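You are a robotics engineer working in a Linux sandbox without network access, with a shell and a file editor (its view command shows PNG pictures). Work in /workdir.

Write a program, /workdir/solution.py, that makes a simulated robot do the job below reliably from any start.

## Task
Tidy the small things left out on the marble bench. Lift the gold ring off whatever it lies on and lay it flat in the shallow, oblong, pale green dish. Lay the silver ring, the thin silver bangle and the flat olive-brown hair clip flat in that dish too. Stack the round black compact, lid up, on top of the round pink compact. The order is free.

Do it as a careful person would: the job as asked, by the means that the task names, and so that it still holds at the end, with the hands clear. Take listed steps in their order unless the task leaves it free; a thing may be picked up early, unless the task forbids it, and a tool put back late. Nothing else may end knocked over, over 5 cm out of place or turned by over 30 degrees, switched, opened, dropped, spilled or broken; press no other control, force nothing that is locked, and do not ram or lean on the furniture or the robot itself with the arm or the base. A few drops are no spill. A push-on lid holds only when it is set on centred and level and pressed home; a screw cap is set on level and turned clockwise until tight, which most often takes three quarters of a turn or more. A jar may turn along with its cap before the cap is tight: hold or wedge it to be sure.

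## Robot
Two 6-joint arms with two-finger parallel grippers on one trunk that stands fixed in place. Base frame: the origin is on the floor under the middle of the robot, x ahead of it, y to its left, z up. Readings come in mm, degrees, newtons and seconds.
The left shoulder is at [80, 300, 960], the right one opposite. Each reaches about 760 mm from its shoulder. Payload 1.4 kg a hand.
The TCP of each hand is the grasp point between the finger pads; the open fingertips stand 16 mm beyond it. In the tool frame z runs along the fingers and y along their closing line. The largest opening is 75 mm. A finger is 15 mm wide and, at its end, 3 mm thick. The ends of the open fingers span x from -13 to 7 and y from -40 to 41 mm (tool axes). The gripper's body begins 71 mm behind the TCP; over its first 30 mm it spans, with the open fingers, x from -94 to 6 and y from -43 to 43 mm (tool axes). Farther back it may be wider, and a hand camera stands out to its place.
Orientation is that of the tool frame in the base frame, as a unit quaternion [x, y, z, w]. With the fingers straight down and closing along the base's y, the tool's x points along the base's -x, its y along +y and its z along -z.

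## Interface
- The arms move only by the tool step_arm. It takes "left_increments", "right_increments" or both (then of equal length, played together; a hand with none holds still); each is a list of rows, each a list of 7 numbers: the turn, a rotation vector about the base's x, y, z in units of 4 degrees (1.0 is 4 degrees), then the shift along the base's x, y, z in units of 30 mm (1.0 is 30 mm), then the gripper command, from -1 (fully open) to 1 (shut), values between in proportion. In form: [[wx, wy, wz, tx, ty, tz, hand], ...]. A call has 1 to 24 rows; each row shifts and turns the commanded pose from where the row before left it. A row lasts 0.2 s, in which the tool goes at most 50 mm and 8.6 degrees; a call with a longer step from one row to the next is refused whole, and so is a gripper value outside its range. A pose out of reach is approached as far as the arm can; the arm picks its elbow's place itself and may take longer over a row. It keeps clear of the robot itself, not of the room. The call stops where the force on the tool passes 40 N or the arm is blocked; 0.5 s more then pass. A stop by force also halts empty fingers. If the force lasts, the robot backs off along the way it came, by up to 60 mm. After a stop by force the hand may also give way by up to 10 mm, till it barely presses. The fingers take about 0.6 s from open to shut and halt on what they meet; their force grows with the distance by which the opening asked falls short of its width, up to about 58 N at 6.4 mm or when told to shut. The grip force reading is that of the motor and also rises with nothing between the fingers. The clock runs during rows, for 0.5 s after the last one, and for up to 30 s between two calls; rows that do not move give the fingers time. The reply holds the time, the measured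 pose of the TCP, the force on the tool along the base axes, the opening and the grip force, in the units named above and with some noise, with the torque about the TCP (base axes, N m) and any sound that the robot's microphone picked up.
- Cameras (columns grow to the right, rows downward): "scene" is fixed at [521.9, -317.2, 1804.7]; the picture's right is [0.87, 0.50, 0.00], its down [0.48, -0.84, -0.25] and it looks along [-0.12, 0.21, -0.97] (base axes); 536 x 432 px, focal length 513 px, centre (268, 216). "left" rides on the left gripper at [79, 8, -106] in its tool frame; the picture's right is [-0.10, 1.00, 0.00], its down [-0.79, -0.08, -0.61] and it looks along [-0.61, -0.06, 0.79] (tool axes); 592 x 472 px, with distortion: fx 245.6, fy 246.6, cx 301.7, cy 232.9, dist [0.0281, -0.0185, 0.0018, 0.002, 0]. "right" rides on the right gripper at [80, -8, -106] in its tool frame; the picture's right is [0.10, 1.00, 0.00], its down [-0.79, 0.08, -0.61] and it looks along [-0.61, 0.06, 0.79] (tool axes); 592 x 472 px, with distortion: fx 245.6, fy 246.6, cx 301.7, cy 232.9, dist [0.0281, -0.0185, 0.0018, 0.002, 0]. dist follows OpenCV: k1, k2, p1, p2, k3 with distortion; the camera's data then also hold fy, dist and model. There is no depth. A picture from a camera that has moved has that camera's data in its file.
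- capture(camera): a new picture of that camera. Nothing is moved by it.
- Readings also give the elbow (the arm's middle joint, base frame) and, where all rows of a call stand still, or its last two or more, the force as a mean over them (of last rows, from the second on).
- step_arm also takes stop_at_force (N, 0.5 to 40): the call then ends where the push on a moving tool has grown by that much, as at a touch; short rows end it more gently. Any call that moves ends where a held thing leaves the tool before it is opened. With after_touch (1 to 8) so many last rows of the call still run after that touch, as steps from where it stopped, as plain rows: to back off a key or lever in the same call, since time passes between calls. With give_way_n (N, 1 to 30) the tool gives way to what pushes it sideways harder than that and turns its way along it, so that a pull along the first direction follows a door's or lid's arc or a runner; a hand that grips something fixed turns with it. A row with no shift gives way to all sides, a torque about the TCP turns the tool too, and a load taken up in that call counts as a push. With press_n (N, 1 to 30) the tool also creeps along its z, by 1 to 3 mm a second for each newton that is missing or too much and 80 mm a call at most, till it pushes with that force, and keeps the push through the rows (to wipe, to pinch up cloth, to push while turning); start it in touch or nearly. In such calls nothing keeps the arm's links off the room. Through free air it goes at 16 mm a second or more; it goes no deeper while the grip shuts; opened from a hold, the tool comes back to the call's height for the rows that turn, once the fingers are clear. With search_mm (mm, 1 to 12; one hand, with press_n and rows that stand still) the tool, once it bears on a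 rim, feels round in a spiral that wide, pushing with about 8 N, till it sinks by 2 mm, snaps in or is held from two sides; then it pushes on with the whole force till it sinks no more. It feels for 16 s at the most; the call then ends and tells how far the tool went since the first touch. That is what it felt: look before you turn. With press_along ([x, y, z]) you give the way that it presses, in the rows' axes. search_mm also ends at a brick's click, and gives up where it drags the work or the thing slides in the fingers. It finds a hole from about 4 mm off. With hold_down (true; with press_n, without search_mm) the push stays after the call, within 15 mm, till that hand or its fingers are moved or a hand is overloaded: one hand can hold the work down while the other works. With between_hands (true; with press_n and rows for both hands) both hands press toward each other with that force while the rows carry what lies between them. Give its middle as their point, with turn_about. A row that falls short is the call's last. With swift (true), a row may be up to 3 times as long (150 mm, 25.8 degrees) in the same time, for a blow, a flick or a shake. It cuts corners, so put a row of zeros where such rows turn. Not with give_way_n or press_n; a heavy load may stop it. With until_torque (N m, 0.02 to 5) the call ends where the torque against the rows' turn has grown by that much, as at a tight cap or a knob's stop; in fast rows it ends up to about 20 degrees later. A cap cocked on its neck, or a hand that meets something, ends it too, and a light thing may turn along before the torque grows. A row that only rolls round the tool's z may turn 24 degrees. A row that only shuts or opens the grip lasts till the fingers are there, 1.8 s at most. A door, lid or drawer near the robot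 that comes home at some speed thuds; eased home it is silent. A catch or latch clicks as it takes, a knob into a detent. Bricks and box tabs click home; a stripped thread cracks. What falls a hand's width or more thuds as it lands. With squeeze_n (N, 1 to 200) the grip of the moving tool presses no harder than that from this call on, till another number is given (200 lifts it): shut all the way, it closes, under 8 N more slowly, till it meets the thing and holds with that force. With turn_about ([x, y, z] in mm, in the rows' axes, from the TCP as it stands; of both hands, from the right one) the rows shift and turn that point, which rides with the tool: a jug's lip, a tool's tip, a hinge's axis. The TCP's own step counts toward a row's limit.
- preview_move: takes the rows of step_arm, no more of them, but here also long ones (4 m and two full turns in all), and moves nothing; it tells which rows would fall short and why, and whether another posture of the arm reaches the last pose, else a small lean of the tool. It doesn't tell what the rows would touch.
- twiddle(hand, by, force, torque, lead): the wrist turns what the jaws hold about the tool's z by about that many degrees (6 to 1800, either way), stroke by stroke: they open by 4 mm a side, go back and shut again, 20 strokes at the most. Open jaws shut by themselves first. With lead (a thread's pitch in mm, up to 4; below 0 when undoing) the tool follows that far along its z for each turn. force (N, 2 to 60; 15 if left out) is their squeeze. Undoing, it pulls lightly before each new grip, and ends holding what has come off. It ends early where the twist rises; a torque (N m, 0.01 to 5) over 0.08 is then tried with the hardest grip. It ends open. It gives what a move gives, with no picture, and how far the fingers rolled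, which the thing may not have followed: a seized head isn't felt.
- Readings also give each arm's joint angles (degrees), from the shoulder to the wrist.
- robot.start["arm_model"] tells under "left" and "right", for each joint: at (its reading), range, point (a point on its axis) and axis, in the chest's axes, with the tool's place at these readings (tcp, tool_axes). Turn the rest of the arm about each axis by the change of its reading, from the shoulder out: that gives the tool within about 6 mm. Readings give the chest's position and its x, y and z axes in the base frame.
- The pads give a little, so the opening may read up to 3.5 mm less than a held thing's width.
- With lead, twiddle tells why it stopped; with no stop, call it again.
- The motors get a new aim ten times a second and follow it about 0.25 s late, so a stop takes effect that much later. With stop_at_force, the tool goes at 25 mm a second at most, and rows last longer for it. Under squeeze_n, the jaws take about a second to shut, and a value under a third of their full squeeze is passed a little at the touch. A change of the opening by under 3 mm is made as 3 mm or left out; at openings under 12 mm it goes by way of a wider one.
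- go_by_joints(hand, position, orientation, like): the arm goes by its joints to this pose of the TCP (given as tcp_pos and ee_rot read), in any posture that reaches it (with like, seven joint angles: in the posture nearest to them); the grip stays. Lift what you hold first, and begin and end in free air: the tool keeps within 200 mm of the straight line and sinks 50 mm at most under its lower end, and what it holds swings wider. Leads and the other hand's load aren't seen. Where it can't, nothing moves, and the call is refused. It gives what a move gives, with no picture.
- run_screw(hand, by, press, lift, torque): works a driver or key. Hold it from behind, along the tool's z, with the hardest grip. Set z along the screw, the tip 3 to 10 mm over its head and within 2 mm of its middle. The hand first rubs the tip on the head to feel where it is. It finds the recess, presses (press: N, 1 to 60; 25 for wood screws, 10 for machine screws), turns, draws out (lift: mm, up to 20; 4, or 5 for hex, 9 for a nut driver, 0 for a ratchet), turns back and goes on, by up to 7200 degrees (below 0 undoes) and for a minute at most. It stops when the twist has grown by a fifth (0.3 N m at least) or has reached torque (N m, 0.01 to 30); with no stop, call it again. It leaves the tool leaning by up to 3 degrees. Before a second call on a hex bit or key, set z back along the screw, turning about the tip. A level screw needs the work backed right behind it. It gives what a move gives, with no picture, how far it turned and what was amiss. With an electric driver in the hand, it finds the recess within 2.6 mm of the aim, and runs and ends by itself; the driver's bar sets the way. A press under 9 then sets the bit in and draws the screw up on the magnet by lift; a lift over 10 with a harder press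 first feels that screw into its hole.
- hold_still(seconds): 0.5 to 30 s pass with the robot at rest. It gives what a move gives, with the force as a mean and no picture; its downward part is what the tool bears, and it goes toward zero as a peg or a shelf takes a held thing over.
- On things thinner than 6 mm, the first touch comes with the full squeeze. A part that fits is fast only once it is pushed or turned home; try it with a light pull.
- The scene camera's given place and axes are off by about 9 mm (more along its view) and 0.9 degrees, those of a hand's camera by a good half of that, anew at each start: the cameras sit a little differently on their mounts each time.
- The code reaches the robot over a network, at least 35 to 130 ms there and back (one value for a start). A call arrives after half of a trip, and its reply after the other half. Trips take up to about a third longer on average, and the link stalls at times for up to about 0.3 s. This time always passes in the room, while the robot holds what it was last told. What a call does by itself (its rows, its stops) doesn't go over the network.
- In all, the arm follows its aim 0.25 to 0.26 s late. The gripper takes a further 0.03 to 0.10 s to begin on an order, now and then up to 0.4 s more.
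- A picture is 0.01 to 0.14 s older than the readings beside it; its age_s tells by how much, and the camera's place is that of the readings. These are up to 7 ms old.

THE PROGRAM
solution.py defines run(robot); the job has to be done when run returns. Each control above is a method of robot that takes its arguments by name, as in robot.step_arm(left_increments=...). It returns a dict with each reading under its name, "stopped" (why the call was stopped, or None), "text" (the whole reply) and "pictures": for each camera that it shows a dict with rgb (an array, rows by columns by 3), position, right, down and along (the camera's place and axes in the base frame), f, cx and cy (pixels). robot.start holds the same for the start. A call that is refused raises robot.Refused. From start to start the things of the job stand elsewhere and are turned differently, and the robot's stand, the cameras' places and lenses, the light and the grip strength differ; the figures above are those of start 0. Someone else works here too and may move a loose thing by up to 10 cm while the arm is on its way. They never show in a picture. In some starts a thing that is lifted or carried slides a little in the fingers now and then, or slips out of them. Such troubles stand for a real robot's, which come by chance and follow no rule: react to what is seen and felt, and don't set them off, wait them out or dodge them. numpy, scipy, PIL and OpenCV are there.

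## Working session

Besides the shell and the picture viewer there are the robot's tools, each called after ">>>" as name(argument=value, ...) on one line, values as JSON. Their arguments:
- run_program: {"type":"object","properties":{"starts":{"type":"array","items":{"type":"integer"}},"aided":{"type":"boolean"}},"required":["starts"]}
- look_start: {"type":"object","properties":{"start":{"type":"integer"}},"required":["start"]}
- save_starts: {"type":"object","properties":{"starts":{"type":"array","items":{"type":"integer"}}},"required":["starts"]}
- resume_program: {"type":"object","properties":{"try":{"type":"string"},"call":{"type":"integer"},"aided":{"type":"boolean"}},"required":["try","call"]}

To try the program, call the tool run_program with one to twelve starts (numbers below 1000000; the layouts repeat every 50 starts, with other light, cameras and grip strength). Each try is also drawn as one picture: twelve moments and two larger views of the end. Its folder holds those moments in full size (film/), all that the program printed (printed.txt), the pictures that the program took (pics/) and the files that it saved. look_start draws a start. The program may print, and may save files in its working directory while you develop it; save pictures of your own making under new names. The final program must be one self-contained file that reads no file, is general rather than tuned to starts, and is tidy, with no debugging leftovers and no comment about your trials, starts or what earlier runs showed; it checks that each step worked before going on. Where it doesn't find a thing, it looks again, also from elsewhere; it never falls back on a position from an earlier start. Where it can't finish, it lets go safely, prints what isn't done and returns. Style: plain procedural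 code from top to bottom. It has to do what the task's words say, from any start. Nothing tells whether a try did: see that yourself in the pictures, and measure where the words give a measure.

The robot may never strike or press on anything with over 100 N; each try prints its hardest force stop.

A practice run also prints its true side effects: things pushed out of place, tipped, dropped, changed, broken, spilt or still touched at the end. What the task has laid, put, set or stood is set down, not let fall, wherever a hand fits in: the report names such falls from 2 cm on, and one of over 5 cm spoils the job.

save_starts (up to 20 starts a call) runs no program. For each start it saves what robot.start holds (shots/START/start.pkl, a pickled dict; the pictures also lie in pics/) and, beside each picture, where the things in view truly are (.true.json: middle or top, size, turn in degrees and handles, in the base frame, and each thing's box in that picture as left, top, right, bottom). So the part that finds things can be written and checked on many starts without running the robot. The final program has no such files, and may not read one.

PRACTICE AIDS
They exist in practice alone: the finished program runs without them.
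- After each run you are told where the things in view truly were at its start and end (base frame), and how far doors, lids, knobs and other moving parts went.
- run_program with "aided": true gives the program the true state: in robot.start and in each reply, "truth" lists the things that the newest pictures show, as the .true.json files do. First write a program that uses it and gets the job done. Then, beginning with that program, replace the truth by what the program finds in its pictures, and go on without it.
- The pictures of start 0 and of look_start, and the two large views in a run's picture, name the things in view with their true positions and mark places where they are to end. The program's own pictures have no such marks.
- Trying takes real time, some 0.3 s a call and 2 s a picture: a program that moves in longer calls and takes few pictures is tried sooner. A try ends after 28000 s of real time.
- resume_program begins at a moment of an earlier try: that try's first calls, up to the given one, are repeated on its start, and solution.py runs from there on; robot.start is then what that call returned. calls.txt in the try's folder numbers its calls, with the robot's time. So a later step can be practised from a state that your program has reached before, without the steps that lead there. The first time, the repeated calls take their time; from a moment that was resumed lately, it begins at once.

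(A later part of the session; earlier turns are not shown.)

>>> run_program(starts=[26,70,71,72,73,74,75,76,77,78,79,80], aided=true)

```text
start 26: the program ran to its end; ended at 302 s after 175 calls; force stops 0; side effects: none; picture: runs/032_start26/film.png
truly, at the start (base frame, mm): gold ring middle [450.0, -20.0, 871.0], turned -90.0 degrees; jewellery dish top [565.0, -80.0, 854.0], turned -90.0 degrees; silver ring middle [547.0, -193.0, 853.0], turned -28.0 degrees; bangle middle [536.0, -315.0, 854.0], turned -19.0 degrees; hair clip middle [411.0, 118.0, 854.0], turned 151.0 degrees; powder compact middle [513.0, 131.0, 855.0], turned 30.0 degrees; powder compact middle [450.0, -20.0, 855.0], turned -90.0 degrees; hair clip jaw middle [409.0, 119.0, 857.0], turned to -0.0 degrees (shut 0.0, open 28.0); compact lid middle [450.0, -20.0, 865.0], turned to -0.0 degrees (shut 0.0, open 115.0); compact lid middle [513.0, 131.0, 865.0], turned to -0.0 degrees (shut 0.0, open 115.0); jewellery dish middle [565.0, -80.0, 858.0], turned -90.0 degrees
truly, at the end (base frame, mm): gold ring middle [578.0, -63.0, 857.0], turned -36.0 degrees; jewellery dish top [565.0, -79.0, 854.0], turned -90.0 degrees; silver ring middle [564.0, -109.0, 857.0], turned -18.0 degrees; bangle middle [566.0, -107.0, 858.0], turned 32.0 degrees; hair clip middle [560.0, -34.0, 858.0], turned 177.0 degrees; powder compact middle [449.0, -23.0, 873.0], turned 12.0 degrees; powder compact middle [451.0, -20.0, 855.0], turned -90.0 degrees
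truly, parts that move: hair clip jaw turns from 0 (shut) to 28 (open) degrees: -0 at the start, -0 to -0 on the way, -0 at the end; compact lid turns from 0 (shut) to 115 (open) degrees: -0 at the start, -0 to -0 on the way, -0 at the end; compact lid turns from 0 (shut) to 115 (open) degrees: -0 at the start, -0 to -0 on the way, -0 at the end; Sunday lid turns from 0 (shut) to 120 (open) degrees: -0 at the start, -0 to -0 on the way, -0 at the end; hand wash bottle pump slides from 0 (shut) to 12 (open) mm: -0 at the start, -0 to -0 on the way, -0 at the end; compact lid turns from 0 (shut) to 115 (open) degrees: -0 at the start, -0 to -0 on the way, -0 at the end; electric toothbrush button slides from 0 (shut) to 2 (open) mm: -0 at the start, -0 to -0 on the way, -0 at the end; Saturday lid turns from 0 (shut) to 120 (open) degrees: -0 at the start, -0 to -0 on the way, -0 at the end
All five things are in their places.

start 70: the program ran to its end; ended at 282 s after 174 calls; force stops 0; side effects: none; picture: runs/032_start70/film.png
truly, at the start (base frame, mm): gold ring middle [450.0, 30.0, 871.0], turned -90.0 degrees; jewellery dish top [565.0, -30.0, 854.0], turned -90.0 degrees; silver ring middle [472.0, -70.0, 853.0], turned 4.0 degrees; bangle middle [605.0, -181.0, 854.0], turned -102.0 degrees; hair clip middle [510.0, 252.0, 854.0], turned -121.0 degrees; powder compact middle [553.0, 107.0, 855.0], turned 154.0 degrees; powder compact middle [450.0, 30.0, 855.0], turned -90.0 degrees; compact lid middle [450.0, 30.0, 865.0], turned to -0.0 degrees (shut 0.0, open 115.0); compact lid middle [553.0, 107.0, 865.0], turned to -0.0 degrees (shut 0.0, open 115.0); hair clip jaw middle [509.0, 250.0, 857.0], turned to -0.0 degrees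 (shut 0.0, open 28.0); jewellery dish middle [565.0, -30.0, 858.0], turned -90.0 degrees
truly, at the end (base frame, mm): gold ring middle [588.0, -13.0, 857.0], turned -85.0 degrees; jewellery dish top [565.0, -30.0, 854.0], turned -90.0 degrees; silver ring middle [564.0, -61.0, 857.0], turned 0.0 degrees; bangle middle [560.0, -58.0, 858.0], turned -69.0 degrees; hair clip middle [557.0, 15.0, 858.0], turned 179.0 degrees; powder compact middle [452.0, 29.0, 873.0], turned 140.0 degrees; powder compact middle [453.0, 31.0, 855.0], turned -90.0 degrees
truly, parts that move: compact lid turns from 0 (shut) to 115 (open) degrees: -0 at the start, -0 to -0 on the way, -0 at the end; compact lid turns from 0 (shut) to 115 (open) degrees: -0 at the start, -0 to -0 on the way, -0 at the end; hair clip jaw turns from 0 (shut) to 28 (open) degrees: -0 at the start, -0 to -0 on the way, -0 at the end; hand wash bottle pump slides from 0 (shut) to 12 (open) mm: -0 at the start, -0 to -0 on the way, -0 at the end; Sunday lid turns from 0 (shut) to 120 (open) degrees: -0 at the start, -0 to -0 on the way, -0 at the end; Saturday lid turns from 0 (shut) to 120 (open) degrees: -0 at the start, -0 to -0 on the way, -0 at the end; Friday lid turns from 0 (shut) to 120 (open) degrees: -0 at the start, -0 to -0 on the way, -0 at the end; electric toothbrush button slides from 0 (shut) to 2 (open) mm: -0 at the start, -0 to -0 on the way, -0 at the end
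All five things are in their places.

start 71: the program ran to its end; ended at 284 s after 174 calls; force stops 0; side effects: none; picture: runs/032_start71/film.png
truly, at the start (base frame, mm): gold ring middle [450.0, 80.0, 871.0], turned -90.0 degrees; jewellery dish top [565.0, 20.0, 854.0], turned -90.0 degrees; silver ring middle [552.0, -92.0, 853.0], turned -173.0 degrees; bangle middle [452.0, -253.0, 854.0], turned 167.0 degrees; hair clip middle [401.0, 274.0, 854.0], turned 98.0 degrees; powder compact middle [521.0, 263.0, 855.0], turned 163.0 degrees; powder compact middle [450.0, 80.0, 855.0], turned -90.0 degrees; hair clip jaw middle [401.0, 277.0, 857.0], turned to -0.0 degrees (shut 0.0, open 28.0); compact lid middle [450.0, 80.0, 865.0], turned to -0.0 degrees (shut 0.0, open 115.0); compact lid middle [521.0, 263.0, 865.0], turned to -0.0 degrees (shut 0.0, open 115.0); sponge middle [720.0, -210.0, 866.0]; jewellery dish middle [565.0, 20.0, 858.0], turned -90.0 degrees; dental drawer middle [567.0, -565.0, 697.0], slid to 0.0 (shut 0.0, open 336.0); face cloth middle [757.0, -392.0, 853.0], its own corners [[658.0, -288.0, 853.0], [652.0, -486.0, 853.0], [851.0, -492.0, 853.0], [857.0, -295.0, 853.0]], 100% lying open; rechargeable battery middle [822.0, -162.0, 875.0], turned 50.0 degrees
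truly, at the end (base frame, mm): gold ring middle [546.0, 43.0, 857.0], turned -80.0 degrees; jewellery dish top [565.0, 20.0, 854.0], turned -90.0 degrees; silver ring middle [562.0, -3.0, 857.0], turned -165.0 degrees; bangle middle [564.0, -7.0, 858.0], turned -151.0 degrees; hair clip middle [575.0, 66.0, 858.0], turned 171.0 degrees; powder compact middle [452.0, 79.0, 873.0], turned 138.0 degrees; powder compact middle [452.0, 80.0, 855.0], turned -90.0 degrees
truly, parts that move: hair clip jaw turns from 0 (shut) to 28 (open) degrees: -0 at the start, -0 to -0 on the way, -0 at the end; compact lid turns from 0 (shut) to 115 (open) degrees: -0 at the start, -0 to -0 on the way, -0 at the end; compact lid turns from 0 (shut) to 115 (open) degrees: -0 at the start, -0 to -0 on the way, -0 at the end; dental drawer slides from 0 (shut) to 336 (open) mm: 0 at the start, 0 to 0 on the way, 0 at the end; Sunday lid turns from 0 (shut) to 120 (open) degrees: -0 at the start, -0 to -0 on the way, -0 at the end; compact lid turns from 0 (shut) to 115 (open) degrees: -0 at the start, -0 to -0 on the way, -0 at the end; Saturday lid turns from 0 (shut) to 120 (open) degrees: -0 at the start, -0 to -0 on the way, -0 at the end; hand wash bottle pump slides from 0 (shut) to 12 (open) mm: -0 at the start, -0 to -0 on the way, -0 at the end
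All five things are in their places.

start 72: the program ran to its end; ended at 267 s after 167 calls; force stops 0; side effects: none; picture: runs/032_start72/film.png
truly, at the start (base frame, mm): gold ring middle [450.0, 80.0, 871.0], turned -90.0 degrees; jewellery dish top [565.0, 20.0, 854.0], turned -90.0 degrees; silver ring middle [455.0, -140.0, 853.0], turned -130.0 degrees; bangle middle [529.0, -203.0, 854.0], turned 30.0 degrees; hair clip middle [479.0, 190.0, 854.0], turned -146.0 degrees; powder compact middle [564.0, 292.0, 855.0], turned 19.0 degrees; powder compact middle [450.0, 80.0, 855.0], turned -90.0 degrees; compact lid middle [450.0, 80.0, 865.0], turned to -0.0 degrees (shut 0.0, open 115.0); hair clip jaw middle [477.0, 189.0, 857.0], turned to -0.0 degrees (shut 0.0, open 28.0); sponge middle [720.0, -210.0, 866.0]; compact lid middle [564.0, 292.0, 865.0], turned to -0.0 degrees (shut 0.0, open 115.0); dental drawer middle [567.0, -565.0, 697.0], slid to 0.0 (shut 0.0, open 336.0); jewellery dish middle [565.0, 20.0, 858.0], turned -90.0 degrees; face cloth middle [757.0, -392.0, 853.0], its own corners [[658.0, -288.0, 853.0], [652.0, -486.0, 853.0], [851.0, -492.0, 853.0], [857.0, -295.0, 853.0]], 100% lying open
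truly, at the end (base frame, mm): gold ring middle [540.0, 44.0, 857.0], turned -71.0 degrees; jewellery dish top [565.0, 21.0, 854.0], turned -90.0 degrees; silver ring middle [563.0, -3.0, 857.0], turned -112.0 degrees; bangle middle [565.0, -3.0, 858.0], turned 66.0 degrees; hair clip middle [568.0, 70.0, 858.0], turned 174.0 degrees; powder compact middle [449.0, 81.0, 873.0], turned -8.0 degrees; powder compact middle [450.0, 81.0, 855.0], turned -90.0 degrees; Sunday lid middle [497.0, 646.0, 876.0], turned to -0.0 degrees (shut 0.0, open 120.0); Saturday lid middle [497.0, 681.0, 876.0], turned to -0.0 degrees (shut 0.0, open 120.0); Friday lid middle [497.0, 715.0, 876.0], turned to -0.0 degrees (shut 0.0, open 120.0); weekly pill organiser middle [500.0, 750.0, 862.0], turned -90.0 degrees
truly, parts that move: compact lid turns from 0 (shut) to 115 (open) degrees: -0 at the start, -0 to -0 on the way, -0 at the end; hair clip jaw turns from 0 (shut) to 28 (open) degrees: -0 at the start, -0 to -0 on the way, -0 at the end; compact lid turns from 0 (shut) to 115 (open) degrees: -0 at the start, -0 to -0 on the way, -0 at the end; dental drawer slides from 0 (shut) to 336 (open) mm: 0 at the start, 0 to 0 on the way, 0 at the end; Sunday lid turns from 0 (shut) to 120 (open) degrees: -0 at the start, -0 to -0 on the way, -0 at the end; Saturday lid turns from 0 (shut) to 120 (open) degrees: -0 at the start, -0 to -0 on the way, -0 at the end; compact lid turns from 0 (shut) to 115 (open) degrees: -0 at the start, -0 to -0 on the way, -0 at the end; Friday lid turns from 0 (shut) to 120 (open) degrees: -0 at the start, -0 to -0 on the way, -0 at the end
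All five things are in their places.

start 73: the program ran to its end; ended at 279 s after 171 calls; force stops 0; side effects: none; picture: runs/032_start73/film.png
truly, at the start (base frame, mm): gold ring middle [450.0, 30.0, 871.0], turned -90.0 degrees; jewellery dish top [565.0, -30.0, 854.0], turned -90.0 degrees; silver ring middle [392.0, -150.0, 853.0], turned 154.0 degrees; bangle middle [520.0, -243.0, 854.0], turned 70.0 degrees; hair clip middle [455.0, 238.0, 854.0], turned 58.0 degrees; powder compact middle [565.0, 236.0, 855.0], turned -175.0 degrees; powder compact middle [450.0, 30.0, 855.0], turned -90.0 degrees; hair clip jaw middle [456.0, 240.0, 857.0], turned to -0.0 degrees (shut 0.0, open 28.0); compact lid middle [450.0, 30.0, 865.0], turned to -0.0 degrees (shut 0.0, open 115.0); compact lid middle [565.0, 236.0, 865.0], turned to -0.0 degrees (shut 0.0, open 115.0); jewellery dish middle [565.0, -30.0, 858.0], turned -90.0 degrees; mixing cup middle [700.0, 170.0, 885.0], turned -90.0 degrees; travel bottle cap middle [710.0, 280.0, 968.0], turned -80.0 degrees
truly, at the end (base frame, mm): gold ring middle [591.0, -14.0, 857.0], turned -85.0 degrees; jewellery dish top [566.0, -30.0, 854.0], turned -90.0 degrees; silver ring middle [558.0, -54.0, 857.0], turned 157.0 degrees; bangle middle [561.0, -53.0, 858.0], turned 99.0 degrees; hair clip middle [564.0, 14.0, 858.0], turned -1.0 degrees; powder compact middle [452.0, 28.0, 873.0], turned 157.0 degrees; powder compact middle [453.0, 30.0, 855.0], turned -91.0 degrees
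truly, parts that move: hair clip jaw turns from 0 (shut) to 28 (open) degrees: -0 at the start, -0 to -0 on the way, -0 at the end; compact lid turns from 0 (shut) to 115 (open) degrees: -0 at the start, -0 to -0 on the way, -0 at the end; compact lid turns from 0 (shut) to 115 (open) degrees: -0 at the start, -0 to -0 on the way, -0 at the end; compact lid turns from 0 (shut) to 115 (open) degrees: -0 at the start, -0 to -0 on the way, -0 at the end; Sunday lid turns from 0 (shut) to 120 (open) degrees: -0 at the start, -0 to -0 on the way, -0 at the end; Saturday lid turns from 0 (shut) to 120 (open) degrees: -0 at the start, -0 to -0 on the way, -0 at the end; Friday lid turns from 0 (shut) to 120 (open) degrees: -0 at the start, -0 to -0 on the way, -0 at the end; hand wash bottle pump slides from 0 (shut) to 12 (open) mm: -0 at the start, -0 to -0 on the way, -0 at the end
All five things are in their places.

start 74: the program ran to its end; ended at 300 s after 184 calls; force stops 0; side effects: none; picture: runs/032_start74/film.png
truly, at the start (base frame, mm): gold ring middle [450.0, 30.0, 871.0], turned -90.0 degrees; jewellery dish top [565.0, -30.0, 854.0], turned -90.0 degrees; silver ring middle [414.0, -48.0, 853.0], turned -14.0 degrees; bangle middle [465.0, -191.0, 854.0], turned 65.0 degrees; hair clip middle [441.0, 262.0, 854.0], turned -99.0 degrees; powder compact middle [560.0, 210.0, 855.0], turned -99.0 degrees; powder compact middle [450.0, 30.0, 855.0], turned -90.0 degrees; hair clip jaw middle [441.0, 259.0, 857.0], turned to -0.0 degrees (shut 0.0, open 28.0); compact lid middle [450.0, 30.0, 865.0], turned to -0.0 degrees (shut 0.0, open 115.0); compact lid middle [560.0, 210.0, 865.0], turned to -0.0 degrees (shut 0.0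, open 115.0); jewellery dish middle [565.0, -30.0, 858.0], turned -90.0 degrees; mixing cup middle [700.0, 170.0, 885.0], turned -90.0 degrees; travel bottle cap middle [710.0, 280.0, 968.0], turned -80.0 degrees
truly, at the end (base frame, mm): gold ring middle [548.0, -12.0, 857.0], turned -109.0 degrees; jewellery dish top [565.0, -30.0, 854.0], turned -90.0 degrees; silver ring middle [564.0, -61.0, 857.0], turned -24.0 degrees; bangle middle [569.0, -61.0, 858.0], turned 101.0 degrees; hair clip middle [560.0, 14.0, 858.0], turned 179.0 degrees; powder compact middle [452.0, 28.0, 873.0], turned -120.0 degrees; powder compact middle [453.0, 31.0, 855.0], turned -90.0 degrees
truly, parts that move: hair clip jaw turns from 0 (shut) to 28 (open) degrees: -0 at the start, -0 to -0 on the way, -0 at the end; compact lid turns from 0 (shut) to 115 (open) degrees: -0 at the start, -0 to -0 on the way, -0 at the end; compact lid turns from 0 (shut) to 115 (open) degrees: -0 at the start, -0 to -0 on the way, -0 at the end; compact lid turns from 0 (shut) to 115 (open) degrees: -0 at the start, -0 to -0 on the way, -0 at the end; Sunday lid turns from 0 (shut) to 120 (open) degrees: -0 at the start, -0 to -0 on the way, -0 at the end; Saturday lid turns from 0 (shut) to 120 (open) degrees: -0 at the start, -0 to -0 on the way, -0 at the end; hand wash bottle pump slides from 0 (shut) to 12 (open) mm: -0 at the start, -0 to -0 on the way, -0 at the end; electric toothbrush button slides from 0 (shut) to 2 (open) mm: -0 at the start, -0 to -0 on the way, -0 at the end
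All five things are in their places.

start 75: the program ran to its end; ended at 262 s after 163 calls; force stops 0; side effects: none; picture: runs/032_start75/film.png
truly, at the start (base frame, mm): gold ring middle [450.0, 30.0, 871.0], turned -90.0 degrees; jewellery dish top [565.0, -30.0, 854.0], turned -90.0 degrees; silver ring middle [486.0, -111.0, 853.0], turned -102.0 degrees; bangle middle [588.0, -174.0, 854.0], turned 5.0 degrees; hair clip middle [412.0, 110.0, 854.0], turned -106.0 degrees; powder compact middle [604.0, 163.0, 855.0], turned 143.0 degrees; powder compact middle [450.0, 30.0, 855.0], turned -90.0 degrees; hair clip jaw middle [411.0, 107.0, 857.0], turned to -0.0 degrees (shut 0.0, open 28.0); compact lid middle [450.0, 30.0, 865.0], turned to -0.0 degrees (shut 0.0, open 115.0); jewellery dish middle [565.0, -30.0, 858.0], turned -90.0 degrees; compact lid middle [604.0, 163.0, 865.0], turned to -0.0 degrees (shut 0.0, open 115.0)
truly, at the end (base frame, mm): gold ring middle [587.0, -13.0, 857.0], turned -93.0 degrees; jewellery dish top [565.0, -30.0, 854.0], turned -90.0 degrees; silver ring middle [558.0, -59.0, 857.0], turned -100.0 degrees; bangle middle [561.0, -59.0, 858.0], turned 42.0 degrees; hair clip middle [560.0, 16.0, 858.0], turned -165.0 degrees; powder compact middle [448.0, 28.0, 873.0], turned 123.0 degrees; powder compact middle [450.0, 30.0, 855.0], turned -90.0 degrees; Sunday lid middle [497.0, 596.0, 876.0], turned to -0.0 degrees (shut 0.0, open 120.0); Saturday lid middle [497.0, 631.0, 876.0], turned to -0.0 degrees (shut 0.0, open 120.0); Friday lid middle [497.0, 665.0, 876.0], turned to -0.0 degrees (shut 0.0, open 120.0); weekly pill organiser middle [500.0, 700.0, 862.0], turned -90.0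 degrees
truly, parts that move: hair clip jaw turns from 0 (shut) to 28 (open) degrees: -0 at the start, -0 to -0 on the way, -0 at the end; compact lid turns from 0 (shut) to 115 (open) degrees: -0 at the start, -0 to -0 on the way, -0 at the end; compact lid turns from 0 (shut) to 115 (open) degrees: -0 at the start, -0 to -0 on the way, -0 at the end; compact lid turns from 0 (shut) to 115 (open) degrees: -0 at the start, -0 to -0 on the way, -0 at the end; Sunday lid turns from 0 (shut) to 120 (open) degrees: -0 at the start, -0 to -0 on the way, -0 at the end; Saturday lid turns from 0 (shut) to 120 (open) degrees: -0 at the start, -0 to -0 on the way, -0 at the end; Friday lid turns from 0 (shut) to 120 (open) degrees: -0 at the start, -0 to -0 on the way, -0 at the end; hand wash bottle pump slides from 0 (shut) to 12 (open) mm: -0 at the start, -0 to -0 on the way, -0 at the end
All five things are in their places.

start 76: the program ran to its end; ended at 297 s after 186 calls; force stops 0; side effects: none; picture: runs/032_start76/film.png
truly, at the start (base frame, mm): gold ring middle [450.0, -20.0, 871.0], turned -90.0 degrees; jewellery dish top [565.0, -80.0, 854.0], turned -90.0 degrees; silver ring middle [547.0, -193.0, 853.0], turned -28.0 degrees; bangle middle [536.0, -315.0, 854.0], turned -19.0 degrees; hair clip middle [411.0, 118.0, 854.0], turned 151.0 degrees; powder compact middle [513.0, 131.0, 855.0], turned 30.0 degrees; powder compact middle [450.0, -20.0, 855.0], turned -90.0 degrees; hair clip jaw middle [409.0, 119.0, 857.0], turned to -0.0 degrees (shut 0.0, open 28.0); compact lid middle [450.0, -20.0, 865.0], turned to -0.0 degrees (shut 0.0, open 115.0); compact lid middle [513.0, 131.0, 865.0], turned to -0.0 degrees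 (shut 0.0, open 115.0); jewellery dish middle [565.0, -80.0, 858.0], turned -90.0 degrees
truly, at the end (base frame, mm): gold ring middle [588.0, -61.0, 857.0], turned -72.0 degrees; jewellery dish top [565.0, -80.0, 854.0], turned -90.0 degrees; silver ring middle [561.0, -107.0, 857.0], turned -18.0 degrees; bangle middle [559.0, -105.0, 858.0], turned 22.0 degrees; hair clip middle [558.0, -34.0, 858.0], turned 175.0 degrees; powder compact middle [449.0, -20.0, 873.0], turned 12.0 degrees; powder compact middle [452.0, -20.0, 855.0], turned -90.0 degrees
truly, parts that move: hair clip jaw turns from 0 (shut) to 28 (open) degrees: -0 at the start, -0 to -0 on the way, -0 at the end; compact lid turns from 0 (shut) to 115 (open) degrees: -0 at the start, -0 to -0 on the way, -0 at the end; compact lid turns from 0 (shut) to 115 (open) degrees: -0 at the start, -0 to -0 on the way, -0 at the end; Sunday lid turns from 0 (shut) to 120 (open) degrees: -0 at the start, -0 to -0 on the way, -0 at the end; hand wash bottle pump slides from 0 (shut) to 12 (open) mm: -0 at the start, -0 to -0 on the way, -0 at the end; compact lid turns from 0 (shut) to 115 (open) degrees: -0 at the start, -0 to -0 on the way, -0 at the end; electric toothbrush button slides from 0 (shut) to 2 (open) mm: -0 at the start, -0 to -0 on the way, -0 at the end; Saturday lid turns from 0 (shut) to 120 (open) degrees: -0 at the start, -0 to -0 on the way, -0 at the end
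All five things are in their places.

start 77: the program ran to its end; ended at 272 s after 165 calls; force stops 0; side effects: none; picture: runs/032_start77/film.png
truly, at the start (base frame, mm): gold ring middle [450.0, -20.0, 871.0], turned -90.0 degrees; jewellery dish top [565.0, -80.0, 854.0], turned -90.0 degrees; silver ring middle [414.0, -196.0, 853.0], turned -157.0 degrees; bangle middle [471.0, -310.0, 854.0], turned -102.0 degrees; hair clip middle [464.0, 86.0, 854.0], turned 62.0 degrees; powder compact middle [603.0, 173.0, 855.0], turned 161.0 degrees; powder compact middle [450.0, -20.0, 855.0], turned -90.0 degrees; compact lid middle [450.0, -20.0, 865.0], turned to -0.0 degrees (shut 0.0, open 115.0); hair clip jaw middle [465.0, 88.0, 857.0], turned to -0.0 degrees (shut 0.0, open 28.0); Sunday lid middle [497.0, 546.0, 876.0], turned to -0.0 degrees (shut 0.0, open 120.0); jewellery dish middle [565.0, -80.0, 858.0], turned -90.0 degrees; compact lid middle [603.0, 173.0, 865.0], turned to -0.0 degrees (shut 0.0, open 115.0); Saturday lid middle [497.0, 581.0, 876.0], turned to -0.0 degrees (shut 0.0, open 120.0); Friday lid middle [497.0, 615.0, 876.0], turned to -0.0 degrees (shut 0.0, open 120.0); travel bottle cap middle [710.0, 230.0, 968.0], turned -80.0 degrees; Thursday lid middle [497.0, 650.0, 876.0], turned to -0.0 degrees (shut 0.0, open 120.0)
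truly, at the end (base frame, mm): gold ring middle [593.0, -58.0, 857.0], turned -83.0 degrees; jewellery dish top [566.0, -81.0, 854.0], turned -90.0 degrees; silver ring middle [563.0, -104.0, 857.0], turned -157.0 degrees; bangle middle [563.0, -103.0, 858.0], turned -62.0 degrees; hair clip middle [563.0, -33.0, 858.0], turned 10.0 degrees; powder compact middle [450.0, -20.0, 873.0], turned 136.0 degrees; powder compact middle [451.0, -19.0, 855.0], turned -89.0 degrees
truly, parts that move: compact lid turns from 0 (shut) to 115 (open) degrees: -0 at the start, -0 to -0 on the way, -0 at the end; hair clip jaw turns from 0 (shut) to 28 (open) degrees: -0 at the start, -0 to -0 on the way, -0 at the end; Sunday lid turns from 0 (shut) to 120 (open) degrees: -0 at the start, -0 to -0 on the way, -0 at the end; compact lid turns from 0 (shut) to 115 (open) degrees: -0 at the start, -0 to -0 on the way, -0 at the end; Saturday lid turns from 0 (shut) to 120 (open) degrees: -0 at the start, -0 to -0 on the way, -0 at the end; Friday lid turns from 0 (shut) to 120 (open) degrees: -0 at the start, -0 to -0 on the way, -0 at the end; Thursday lid turns from 0 (shut) to 120 (open) degrees: -0 at the start, -0 to -0 on the way, -0 at the end; compact lid turns from 0 (shut) to 115 (open) degrees: -0 at the start, -0 to -0 on the way, -0 at the end
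All five things are in their places.

start 78: the program ran to its end; ended at 289 s after 182 calls; force stops 0; side effects: none; picture: runs/032_start78/film.png
truly, at the start (base frame, mm): gold ring middle [450.0, 30.0, 871.0], turned -90.0 degrees; jewellery dish top [565.0, -30.0, 854.0], turned -90.0 degrees; silver ring middle [595.0, -139.0, 853.0], turned 26.0 degrees; bangle middle [572.0, -319.0, 854.0], turned 67.0 degrees; hair clip middle [428.0, 171.0, 854.0], turned -33.0 degrees; powder compact middle [516.0, 224.0, 855.0], turned -15.0 degrees; powder compact middle [450.0, 30.0, 855.0], turned -90.0 degrees; hair clip jaw middle [430.0, 169.0, 857.0], turned to -0.0 degrees (shut 0.0, open 28.0); compact lid middle [516.0, 224.0, 865.0], turned to -0.0 degrees (shut 0.0, open 115.0); compact lid middle [450.0, 30.0, 865.0], turned to -0.0 degrees (shut 0.0, open 115.0); jewellery dish middle [565.0, -30.0, 858.0], turned -90.0 degrees; Sunday lid middle [497.0, 596.0, 876.0], turned to -0.0 degrees (shut 0.0, open 120.0); travel bottle cap middle [710.0, 280.0, 968.0], turned -80.0 degrees; Saturday lid middle [497.0, 631.0, 876.0], turned to -0.0 degrees (shut 0.0, open 120.0); travel bottle middle [710.0, 280.0, 911.0], turned -80.0 degrees; Friday lid middle [497.0, 665.0, 876.0], turned to -0.0 degrees (shut 0.0, open 120.0)
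truly, at the end (base frame, mm): gold ring middle [590.0, -14.0, 857.0], turned -93.0 degrees; jewellery dish top [565.0, -30.0, 854.0], turned -90.0 degrees; silver ring middle [561.0, -60.0, 857.0], turned 34.0 degrees; bangle middle [560.0, -57.0, 858.0], turned 113.0 degrees; hair clip middle [558.0, 17.0, 858.0], turned 1.0 degrees; powder compact middle [448.0, 30.0, 873.0], turned -36.0 degrees; powder compact middle [451.0, 30.0, 855.0], turned -90.0 degrees; Sunday lid middle [497.0, 596.0, 876.0], turned to -0.0 degrees (shut 0.0, open 120.0); Saturday lid middle [497.0, 631.0, 876.0], turned to -0.0 degrees (shut 0.0, open 120.0); weekly pill organiser middle [500.0, 700.0, 862.0], turned -90.0 degrees
truly, parts that move: hair clip jaw turns from 0 (shut) to 28 (open) degrees: -0 at the start, -0 to -0 on the way, -0 at the end; compact lid turns from 0 (shut) to 115 (open) degrees: -0 at the start, -0 to -0 on the way, -0 at the end; compact lid turns from 0 (shut) to 115 (open) degrees: -0 at the start, -0 to -0 on the way, -0 at the end; Sunday lid turns from 0 (shut) to 120 (open) degrees: -0 at the start, -0 to -0 on the way, -0 at the end; Saturday lid turns from 0 (shut) to 120 (open) degrees: -0 at the start, -0 to -0 on the way, -0 at the end; Friday lid turns from 0 (shut) to 120 (open) degrees: -0 at the start, -0 to -0 on the way, -0 at the end; compact lid turns from 0 (shut) to 115 (open) degrees: -0 at the start, -0 to -0 on the way, -0 at the end; Thursday lid turns from 0 (shut) to 120 (open) degrees: -0 at the start, -0 to -0 on the way, -0 at the end
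All five things are in their places.

start 79: the program ran to its end; ended at 288 s after 173 calls; force stops 0; side effects: none; picture: runs/032_start79/film.png
truly, at the start (base frame, mm): gold ring middle [450.0, 30.0, 871.0], turned -90.0 degrees; jewellery dish top [565.0, -30.0, 854.0], turned -90.0 degrees; silver ring middle [579.0, -173.0, 853.0], turned 47.0 degrees; bangle middle [493.0, -270.0, 854.0], turned -63.0 degrees; hair clip middle [441.0, 217.0, 854.0], turned -96.0 degrees; powder compact middle [537.0, 210.0, 855.0], turned -35.0 degrees; powder compact middle [450.0, 30.0, 855.0], turned -90.0 degrees; compact lid middle [450.0, 30.0, 865.0], turned to -0.0 degrees (shut 0.0, open 115.0); hair clip jaw middle [441.0, 214.0, 857.0], turned to -0.0 degrees (shut 0.0, open 28.0); compact lid middle [537.0, 210.0, 865.0], turned to -0.0 degrees (shut 0.0, open 115.0); jewellery dish middle [565.0, -30.0, 858.0], turned -90.0 degrees
truly, at the end (base frame, mm): gold ring middle [593.0, -13.0, 857.0], turned -76.0 degrees; jewellery dish top [566.0, -30.0, 854.0], turned -90.0 degrees; silver ring middle [555.0, -56.0, 857.0], turned 60.0 degrees; bangle middle [558.0, -55.0, 858.0], turned -47.0 degrees; hair clip middle [562.0, 18.0, 858.0], turned 1.0 degrees; powder compact middle [450.0, 31.0, 873.0], turned -49.0 degrees; powder compact middle [450.0, 32.0, 855.0], turned -90.0 degrees
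truly, parts that move: compact lid turns from 0 (shut) to 115 (open) degrees: -0 at the start, -0 to -0 on the way, -0 at the end; hair clip jaw turns from 0 (shut) to 28 (open) degrees: -0 at the start, -0 to -0 on the way, -0 at the end; compact lid turns from 0 (shut) to 115 (open) degrees: -0 at the start, -0 to -0 on the way, -0 at the end; Sunday lid turns from 0 (shut) to 120 (open) degrees: -0 at the start, -0 to -0 on the way, -0 at the end; Saturday lid turns from 0 (shut) to 120 (open) degrees: -0 at the start, -0 to -0 on the way, -0 at the end; hand wash bottle pump slides from 0 (shut) to 12 (open) mm: -0 at the start, -0 to -0 on the way, -0 at the end; compact lid turns from 0 (shut) to 115 (open) degrees: -0 at the start, -0 to -0 on the way, -0 at the end; Friday lid turns from 0 (shut) to 120 (open) degrees: -0 at the start, -0 to -0 on the way, -0 at the end
All five things are in their places.

start 80: the program ran to its end; ended at 291 s after 180 calls; force stops 0; side effects: none; picture: runs/032_start80/film.png
truly, at the start (base frame, mm): gold ring middle [400.0, -20.0, 871.0], turned -90.0 degrees; jewellery dish top [515.0, -80.0, 854.0], turned -90.0 degrees; silver ring middle [341.0, -170.0, 853.0], turned 179.0 degrees; bangle middle [481.0, -338.0, 854.0], turned -17.0 degrees; hair clip middle [396.0, 160.0, 854.0], turned -77.0 degrees; powder compact middle [518.0, 66.0, 855.0], turned 101.0 degrees; powder compact middle [400.0, -20.0, 855.0], turned -90.0 degrees; hair clip jaw middle [397.0, 157.0, 857.0], turned to -0.0 degrees (shut 0.0, open 28.0); compact lid middle [400.0, -20.0, 865.0], turned to -0.0 degrees (shut 0.0, open 115.0); jewellery dish middle [515.0, -80.0, 858.0], turned -90.0 degrees; Sunday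 lid middle [447.0, 546.0, 876.0], turned to -0.0 degrees (shut 0.0, open 120.0); Saturday lid middle [447.0, 581.0, 876.0], turned to -0.0 degrees (shut 0.0, open 120.0); compact lid middle [518.0, 66.0, 865.0], turned to -0.0 degrees (shut 0.0, open 115.0); travel bottle cap middle [660.0, 230.0, 968.0], turned -80.0 degrees; Friday lid middle [447.0, 615.0, 876.0], turned to -0.0 degrees (shut 0.0, open 120.0); travel bottle middle [660.0, 230.0, 911.0], turned -80.0 degrees
truly, at the end (base frame, mm): gold ring middle [532.0, -56.0, 857.0], turned -63.0 degrees; jewellery dish top [515.0, -80.0, 854.0], turned -90.0 degrees; silver ring middle [515.0, -107.0, 857.0], turned 175.0 degrees; bangle middle [513.0, -106.0, 858.0], turned 29.0 degrees; hair clip middle [519.0, -33.0, 858.0], turned -5.0 degrees; powder compact middle [401.0, -21.0, 873.0], turned 85.0 degrees; powder compact middle [402.0, -20.0, 855.0], turned -90.0 degrees
truly, parts that move: hair clip jaw turns from 0 (shut) to 28 (open) degrees: -0 at the start, -0 to -0 on the way, -0 at the end; compact lid turns from 0 (shut) to 115 (open) degrees: -0 at the start, -0 to -0 on the way, -0 at the end; Sunday lid turns from 0 (shut) to 120 (open) degrees: -0 at the start, -0 to -0 on the way, -0 at the end; Saturday lid turns from 0 (shut) to 120 (open) degrees: -0 at the start, -0 to -0 on the way, -0 at the end; compact lid turns from 0 (shut) to 115 (open) degrees: -0 at the start, -0 to -0 on the way, -0 at the end; Friday lid turns from 0 (shut) to 120 (open) degrees: -0 at the start, -0 to -0 on the way, -0 at the end; compact lid turns from 0 (shut) to 115 (open) degrees: -0 at the start, -0 to -0 on the way, -0 at the end; Thursday lid turns from 0 (shut) to 120 (open) degrees: -0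 at the start, -0 to -0 on the way, -0 at the end
All five things are in their places.
```

```bash
cd /workdir; python3 dev/chk.py 032 2>&1 | cut -c1-260; grep -h " tips right\| tips left" runs/032_start26/trace.txt; for d in runs/032_*; do echo "$d: $(grep -c 'PICK .* False' $d/trace.txt) missed, $(grep -c 'PUT .* False' $d/trace.txt) slipped, $(grep -c 'APPROACH failed' $d/trace.txt) re-approach, touch max $(grep ' touch ' $d/trace.txt | awk '{print $4}' | sort -n | tail -1)"; done
```

```text
start26 b 4/1 c 5/11 s 24/16 g 16/2 stack 3.6 dz 18 | fit 0.79 F 12
start70 b 2/8 c 2/11 s 22/14 g 6/9 stack 2.2 dz 18 | fit 0.46 F 13
start71 b 5/9 c 0/10 s 26/15 g 10/9 stack 1.0 dz 18 | fit 0.66 F 13
start72 b 7/9 c 7/12 s 27/17 g 4/9 stack 1.0 dz 18 | fit 0.56 F 11
start73 b 2/5 c 8/11 s 21/16 g 4/5 stack 2.2 dz 18 | fit 0.74 F 10
start74 b 1/9 c 5/9 s 23/14 g 12/9 stack 3.2 dz 18 | fit 0.82 F 14 ; c142 APPROACH failed black
start75 b 3/8 c 5/18 s 22/16 g 7/9 stack 2.8 dz 18 | fit 0.71 F 12
start76 b 1/8 c 3/8 s 24/16 g 6/8 stack 3.0 dz 18 | fit 0.80 F 13 ; c146 APPROACH failed black
start77 b 4/10 c 7/13 s 26/18 g 2/10 stack 1.4 dz 18 | fit 0.67 F 12 ; c66 !! stop 4 (right han
start78 b 2/8 c 3/15 s 24/16 g 4/8 stack 3.0 dz 18 | fit 0.72 F 12 ; c145 APPROACH failed black
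start79 b -1/10 c 6/15 s 18/16 g 2/11 stack 1.0 dz 18 | fit 0.41 F 12
start80 b 5/9 c 6/5 s 27/17 g 12/5 stack 1.4 dz 18 | fit 0.52 F 12
 23.1 c9 tips left [5.4 -1.6 18.6]
 41.7 c16 tips right [7.0 7.8 11.0]
292.7 c171 tips right [7.1 7.7 10.7]
296.8 c174 tips right [7.1 7.7 10.7]
runs/032_start26: 0 missed, 0 slipped, 0 re-approach, touch max 3.03
runs/032_start70: 0 missed, 0 slipped, 0 re-approach, touch max 3.00
runs/032_start71: 0 missed, 0 slipped, 0 re-approach, touch max 1.86
runs/032_start72: 0 missed, 0 slipped, 0 re-approach, touch max 2.02
runs/032_start73: 0 missed, 0 slipped, 0 re-approach, touch max 3.22
runs/032_start74: 0 missed, 0 slipped, 1 re-approach, touch max 2.50
runs/032_start75: 0 missed, 0 slipped, 0 re-approach, touch max 2.37
runs/032_start76: 0 missed, 0 slipped, 1 re-approach, touch max 3.42
runs/032_start77: 0 missed, 0 slipped, 0 re-approach, touch max 5.25
runs/032_start78: 0 missed, 0 slipped, 1 re-approach, touch max 3.18
runs/032_start79: 0 missed, 0 slipped, 0 re-approach, touch max 2.90
runs/032_start80: 0 missed, 0 slipped, 0 re-approach, touch max 1.85
```

```bash
cd /workdir && grep -B7 -A8 '!!' runs/032_start77/trace.txt | cut -c1-190; for s in 74 76 78; do echo == $s; grep -B5 -A6 'APPROACH failed' runs/032_start$s/trace.txt | grep -v ' go z' | cut -c1-150; done
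```

```text
107.5 c60     go z 36.1 elb 58 miss fwd -0.2 side -0.0 up -3.3 F [-6.7, -4.0, -0.3]
107.5 c60   carry True w 12.30 T[556, -32, 890] y10 tilt0
108.6 c62 look 12 r fit 0.92 n 9 tips [565.5 -34.8 888.7] roll -0.2 scale -0.002 cpu 0.13
108.6 c62   find dish v12 [575.7 -82.8 850.0 90d] (0.88,1.00,1.00) d [0.6 1.1]
110.8 c63     go z 29.7 elb 57 miss fwd -0.8 side -0.9 up -1.5 F [-7.8, -4.3, -1.3]
112.6 c64     go z 22.2 elb 59 miss fwd 0.4 side 1.7 up 0.5 F [-0.1, 0.2, 2.0]
114.2 c65     go z 13.1 elb 60 miss fwd 0.9 side 0.3 up -2.3 F [-1.1, -0.7, 1.2]
114.2 c66 !! stopped in row 4 (right hand): the held thing left the tool; the commanded pose is now the measured one []
115.8 c66     go z 10.3 elb 61 miss fwd -1.5 side -0.2 up -1.1 F [-0.1, 0.8, -0.7]
115.8 c66   touch 5.25 miss fwd -1.5 side -0.2 [-0.1, 0.8, -0.7]
116.8 c67   opening 19.40 -> 19.90 0.20
119.1 c68     go z 37.3 elb 56 miss fwd 0.4 side 0.0 up 4.0 F [3.5, 1.0, -1.5]
121.2 c69     go z 78.3 elb 60 miss fwd 1.6 side 1.3 up -1.7 F [10.5, 5.9, 2.5]
121.2 c69 PUT clip True
121.2 c69       T[562, -33, 858] y10 tilt0
122.3 c71 look 13 r fit 0.92 n 10 tips [551.2 -46.9 930.2] roll 0.0 scale -0.004 cpu 0.17
== 74
235.8 c139 look 21 l fit 0.94 n 7 tips [546.7 205.3 919.8] roll -0.2 scale -0.003 cpu 0.15
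235.8 c139   find black v21 [564.3 202.0 850.0 0d] (0.93,1.00,1.00) d [-0.1 0.0]
239.1 c142 look 22 l fit 0.86 n 8 tips [547.1 205.5 879.2] roll 0.0 scale -0.000 cpu 0.13
239.1 c142   find black v22 None  near [564.3 202.0 850.0 0d]
239.1 c142 APPROACH failed black
245.8 c147 look 23 l fit 0.90 n 9 tips [501.2 212.0 979.4] roll -0.1 scale -0.002 cpu 0.19
245.8 c147 tips left [10.5 5.4 19.9]
245.8 c147   find black v23 [506.6 223.0 850.0 0d] (0.92,1.00,1.00) ALL
== 76
224.0 c141 PLAN black left cost 0.04 lean 22 w 70 in 0.00 pick -20 place [452.4 -18.7 868.0 -39d] h -39   cpu 0.05
236.4 c146 look 21 l fit 0.88 n 7 tips [498.9 141.3 920.9] roll 0.0 scale 0.005 cpu 0.17
236.4 c146   find black v21 None  near [513.4 134.3 850.0 0d]
236.4 c146 APPROACH failed black
239.5 c149 look 22 l fit 0.88 n 8 tips [480.4 146.7 973.4] roll -0.1 scale 0.005 cpu 0.15
239.5 c149 tips left [8.3 3.1 14.3]
239.5 c149   find black v22 [461.7 144.6 850.0 0d] (0.90,1.00,1.00) ALL
239.5 c149   find pink v22 [453.9 -19.3 850.0 0d] (0.95,1.00,1.00) d [1.4 -0.7]
239.5 c149 SEEK black [461.7 144.6 850.0 0d]
== 78
233.2 c142 look 21 l fit 0.92 n 7 tips [515.9 222.9 918.9] roll 0.0 scale 0.001 cpu 0.16
233.2 c142   find black v21 [533.0 219.3 850.0 0d] (0.93,1.00,1.00) d [0.1 -0.3]
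236.3 c145 look 22 l fit 0.86 n 8 tips [515.9 222.1 879.1] roll -0.0 scale 0.000 cpu 0.12
236.3 c145   find black v22 None  near [533.0 219.3 850.0 0d]
236.3 c145 APPROACH failed black
242.3 c150 look 23 l fit 0.90 n 9 tips [498.0 223.8 977.1] roll -0.3 scale 0.001 cpu 0.17
242.3 c150 tips left [10.3 4.4 9.5]
242.3 c150   find black v23 [479.3 206.6 850.0 0d] (0.92,1.00,1.00) ALL
```

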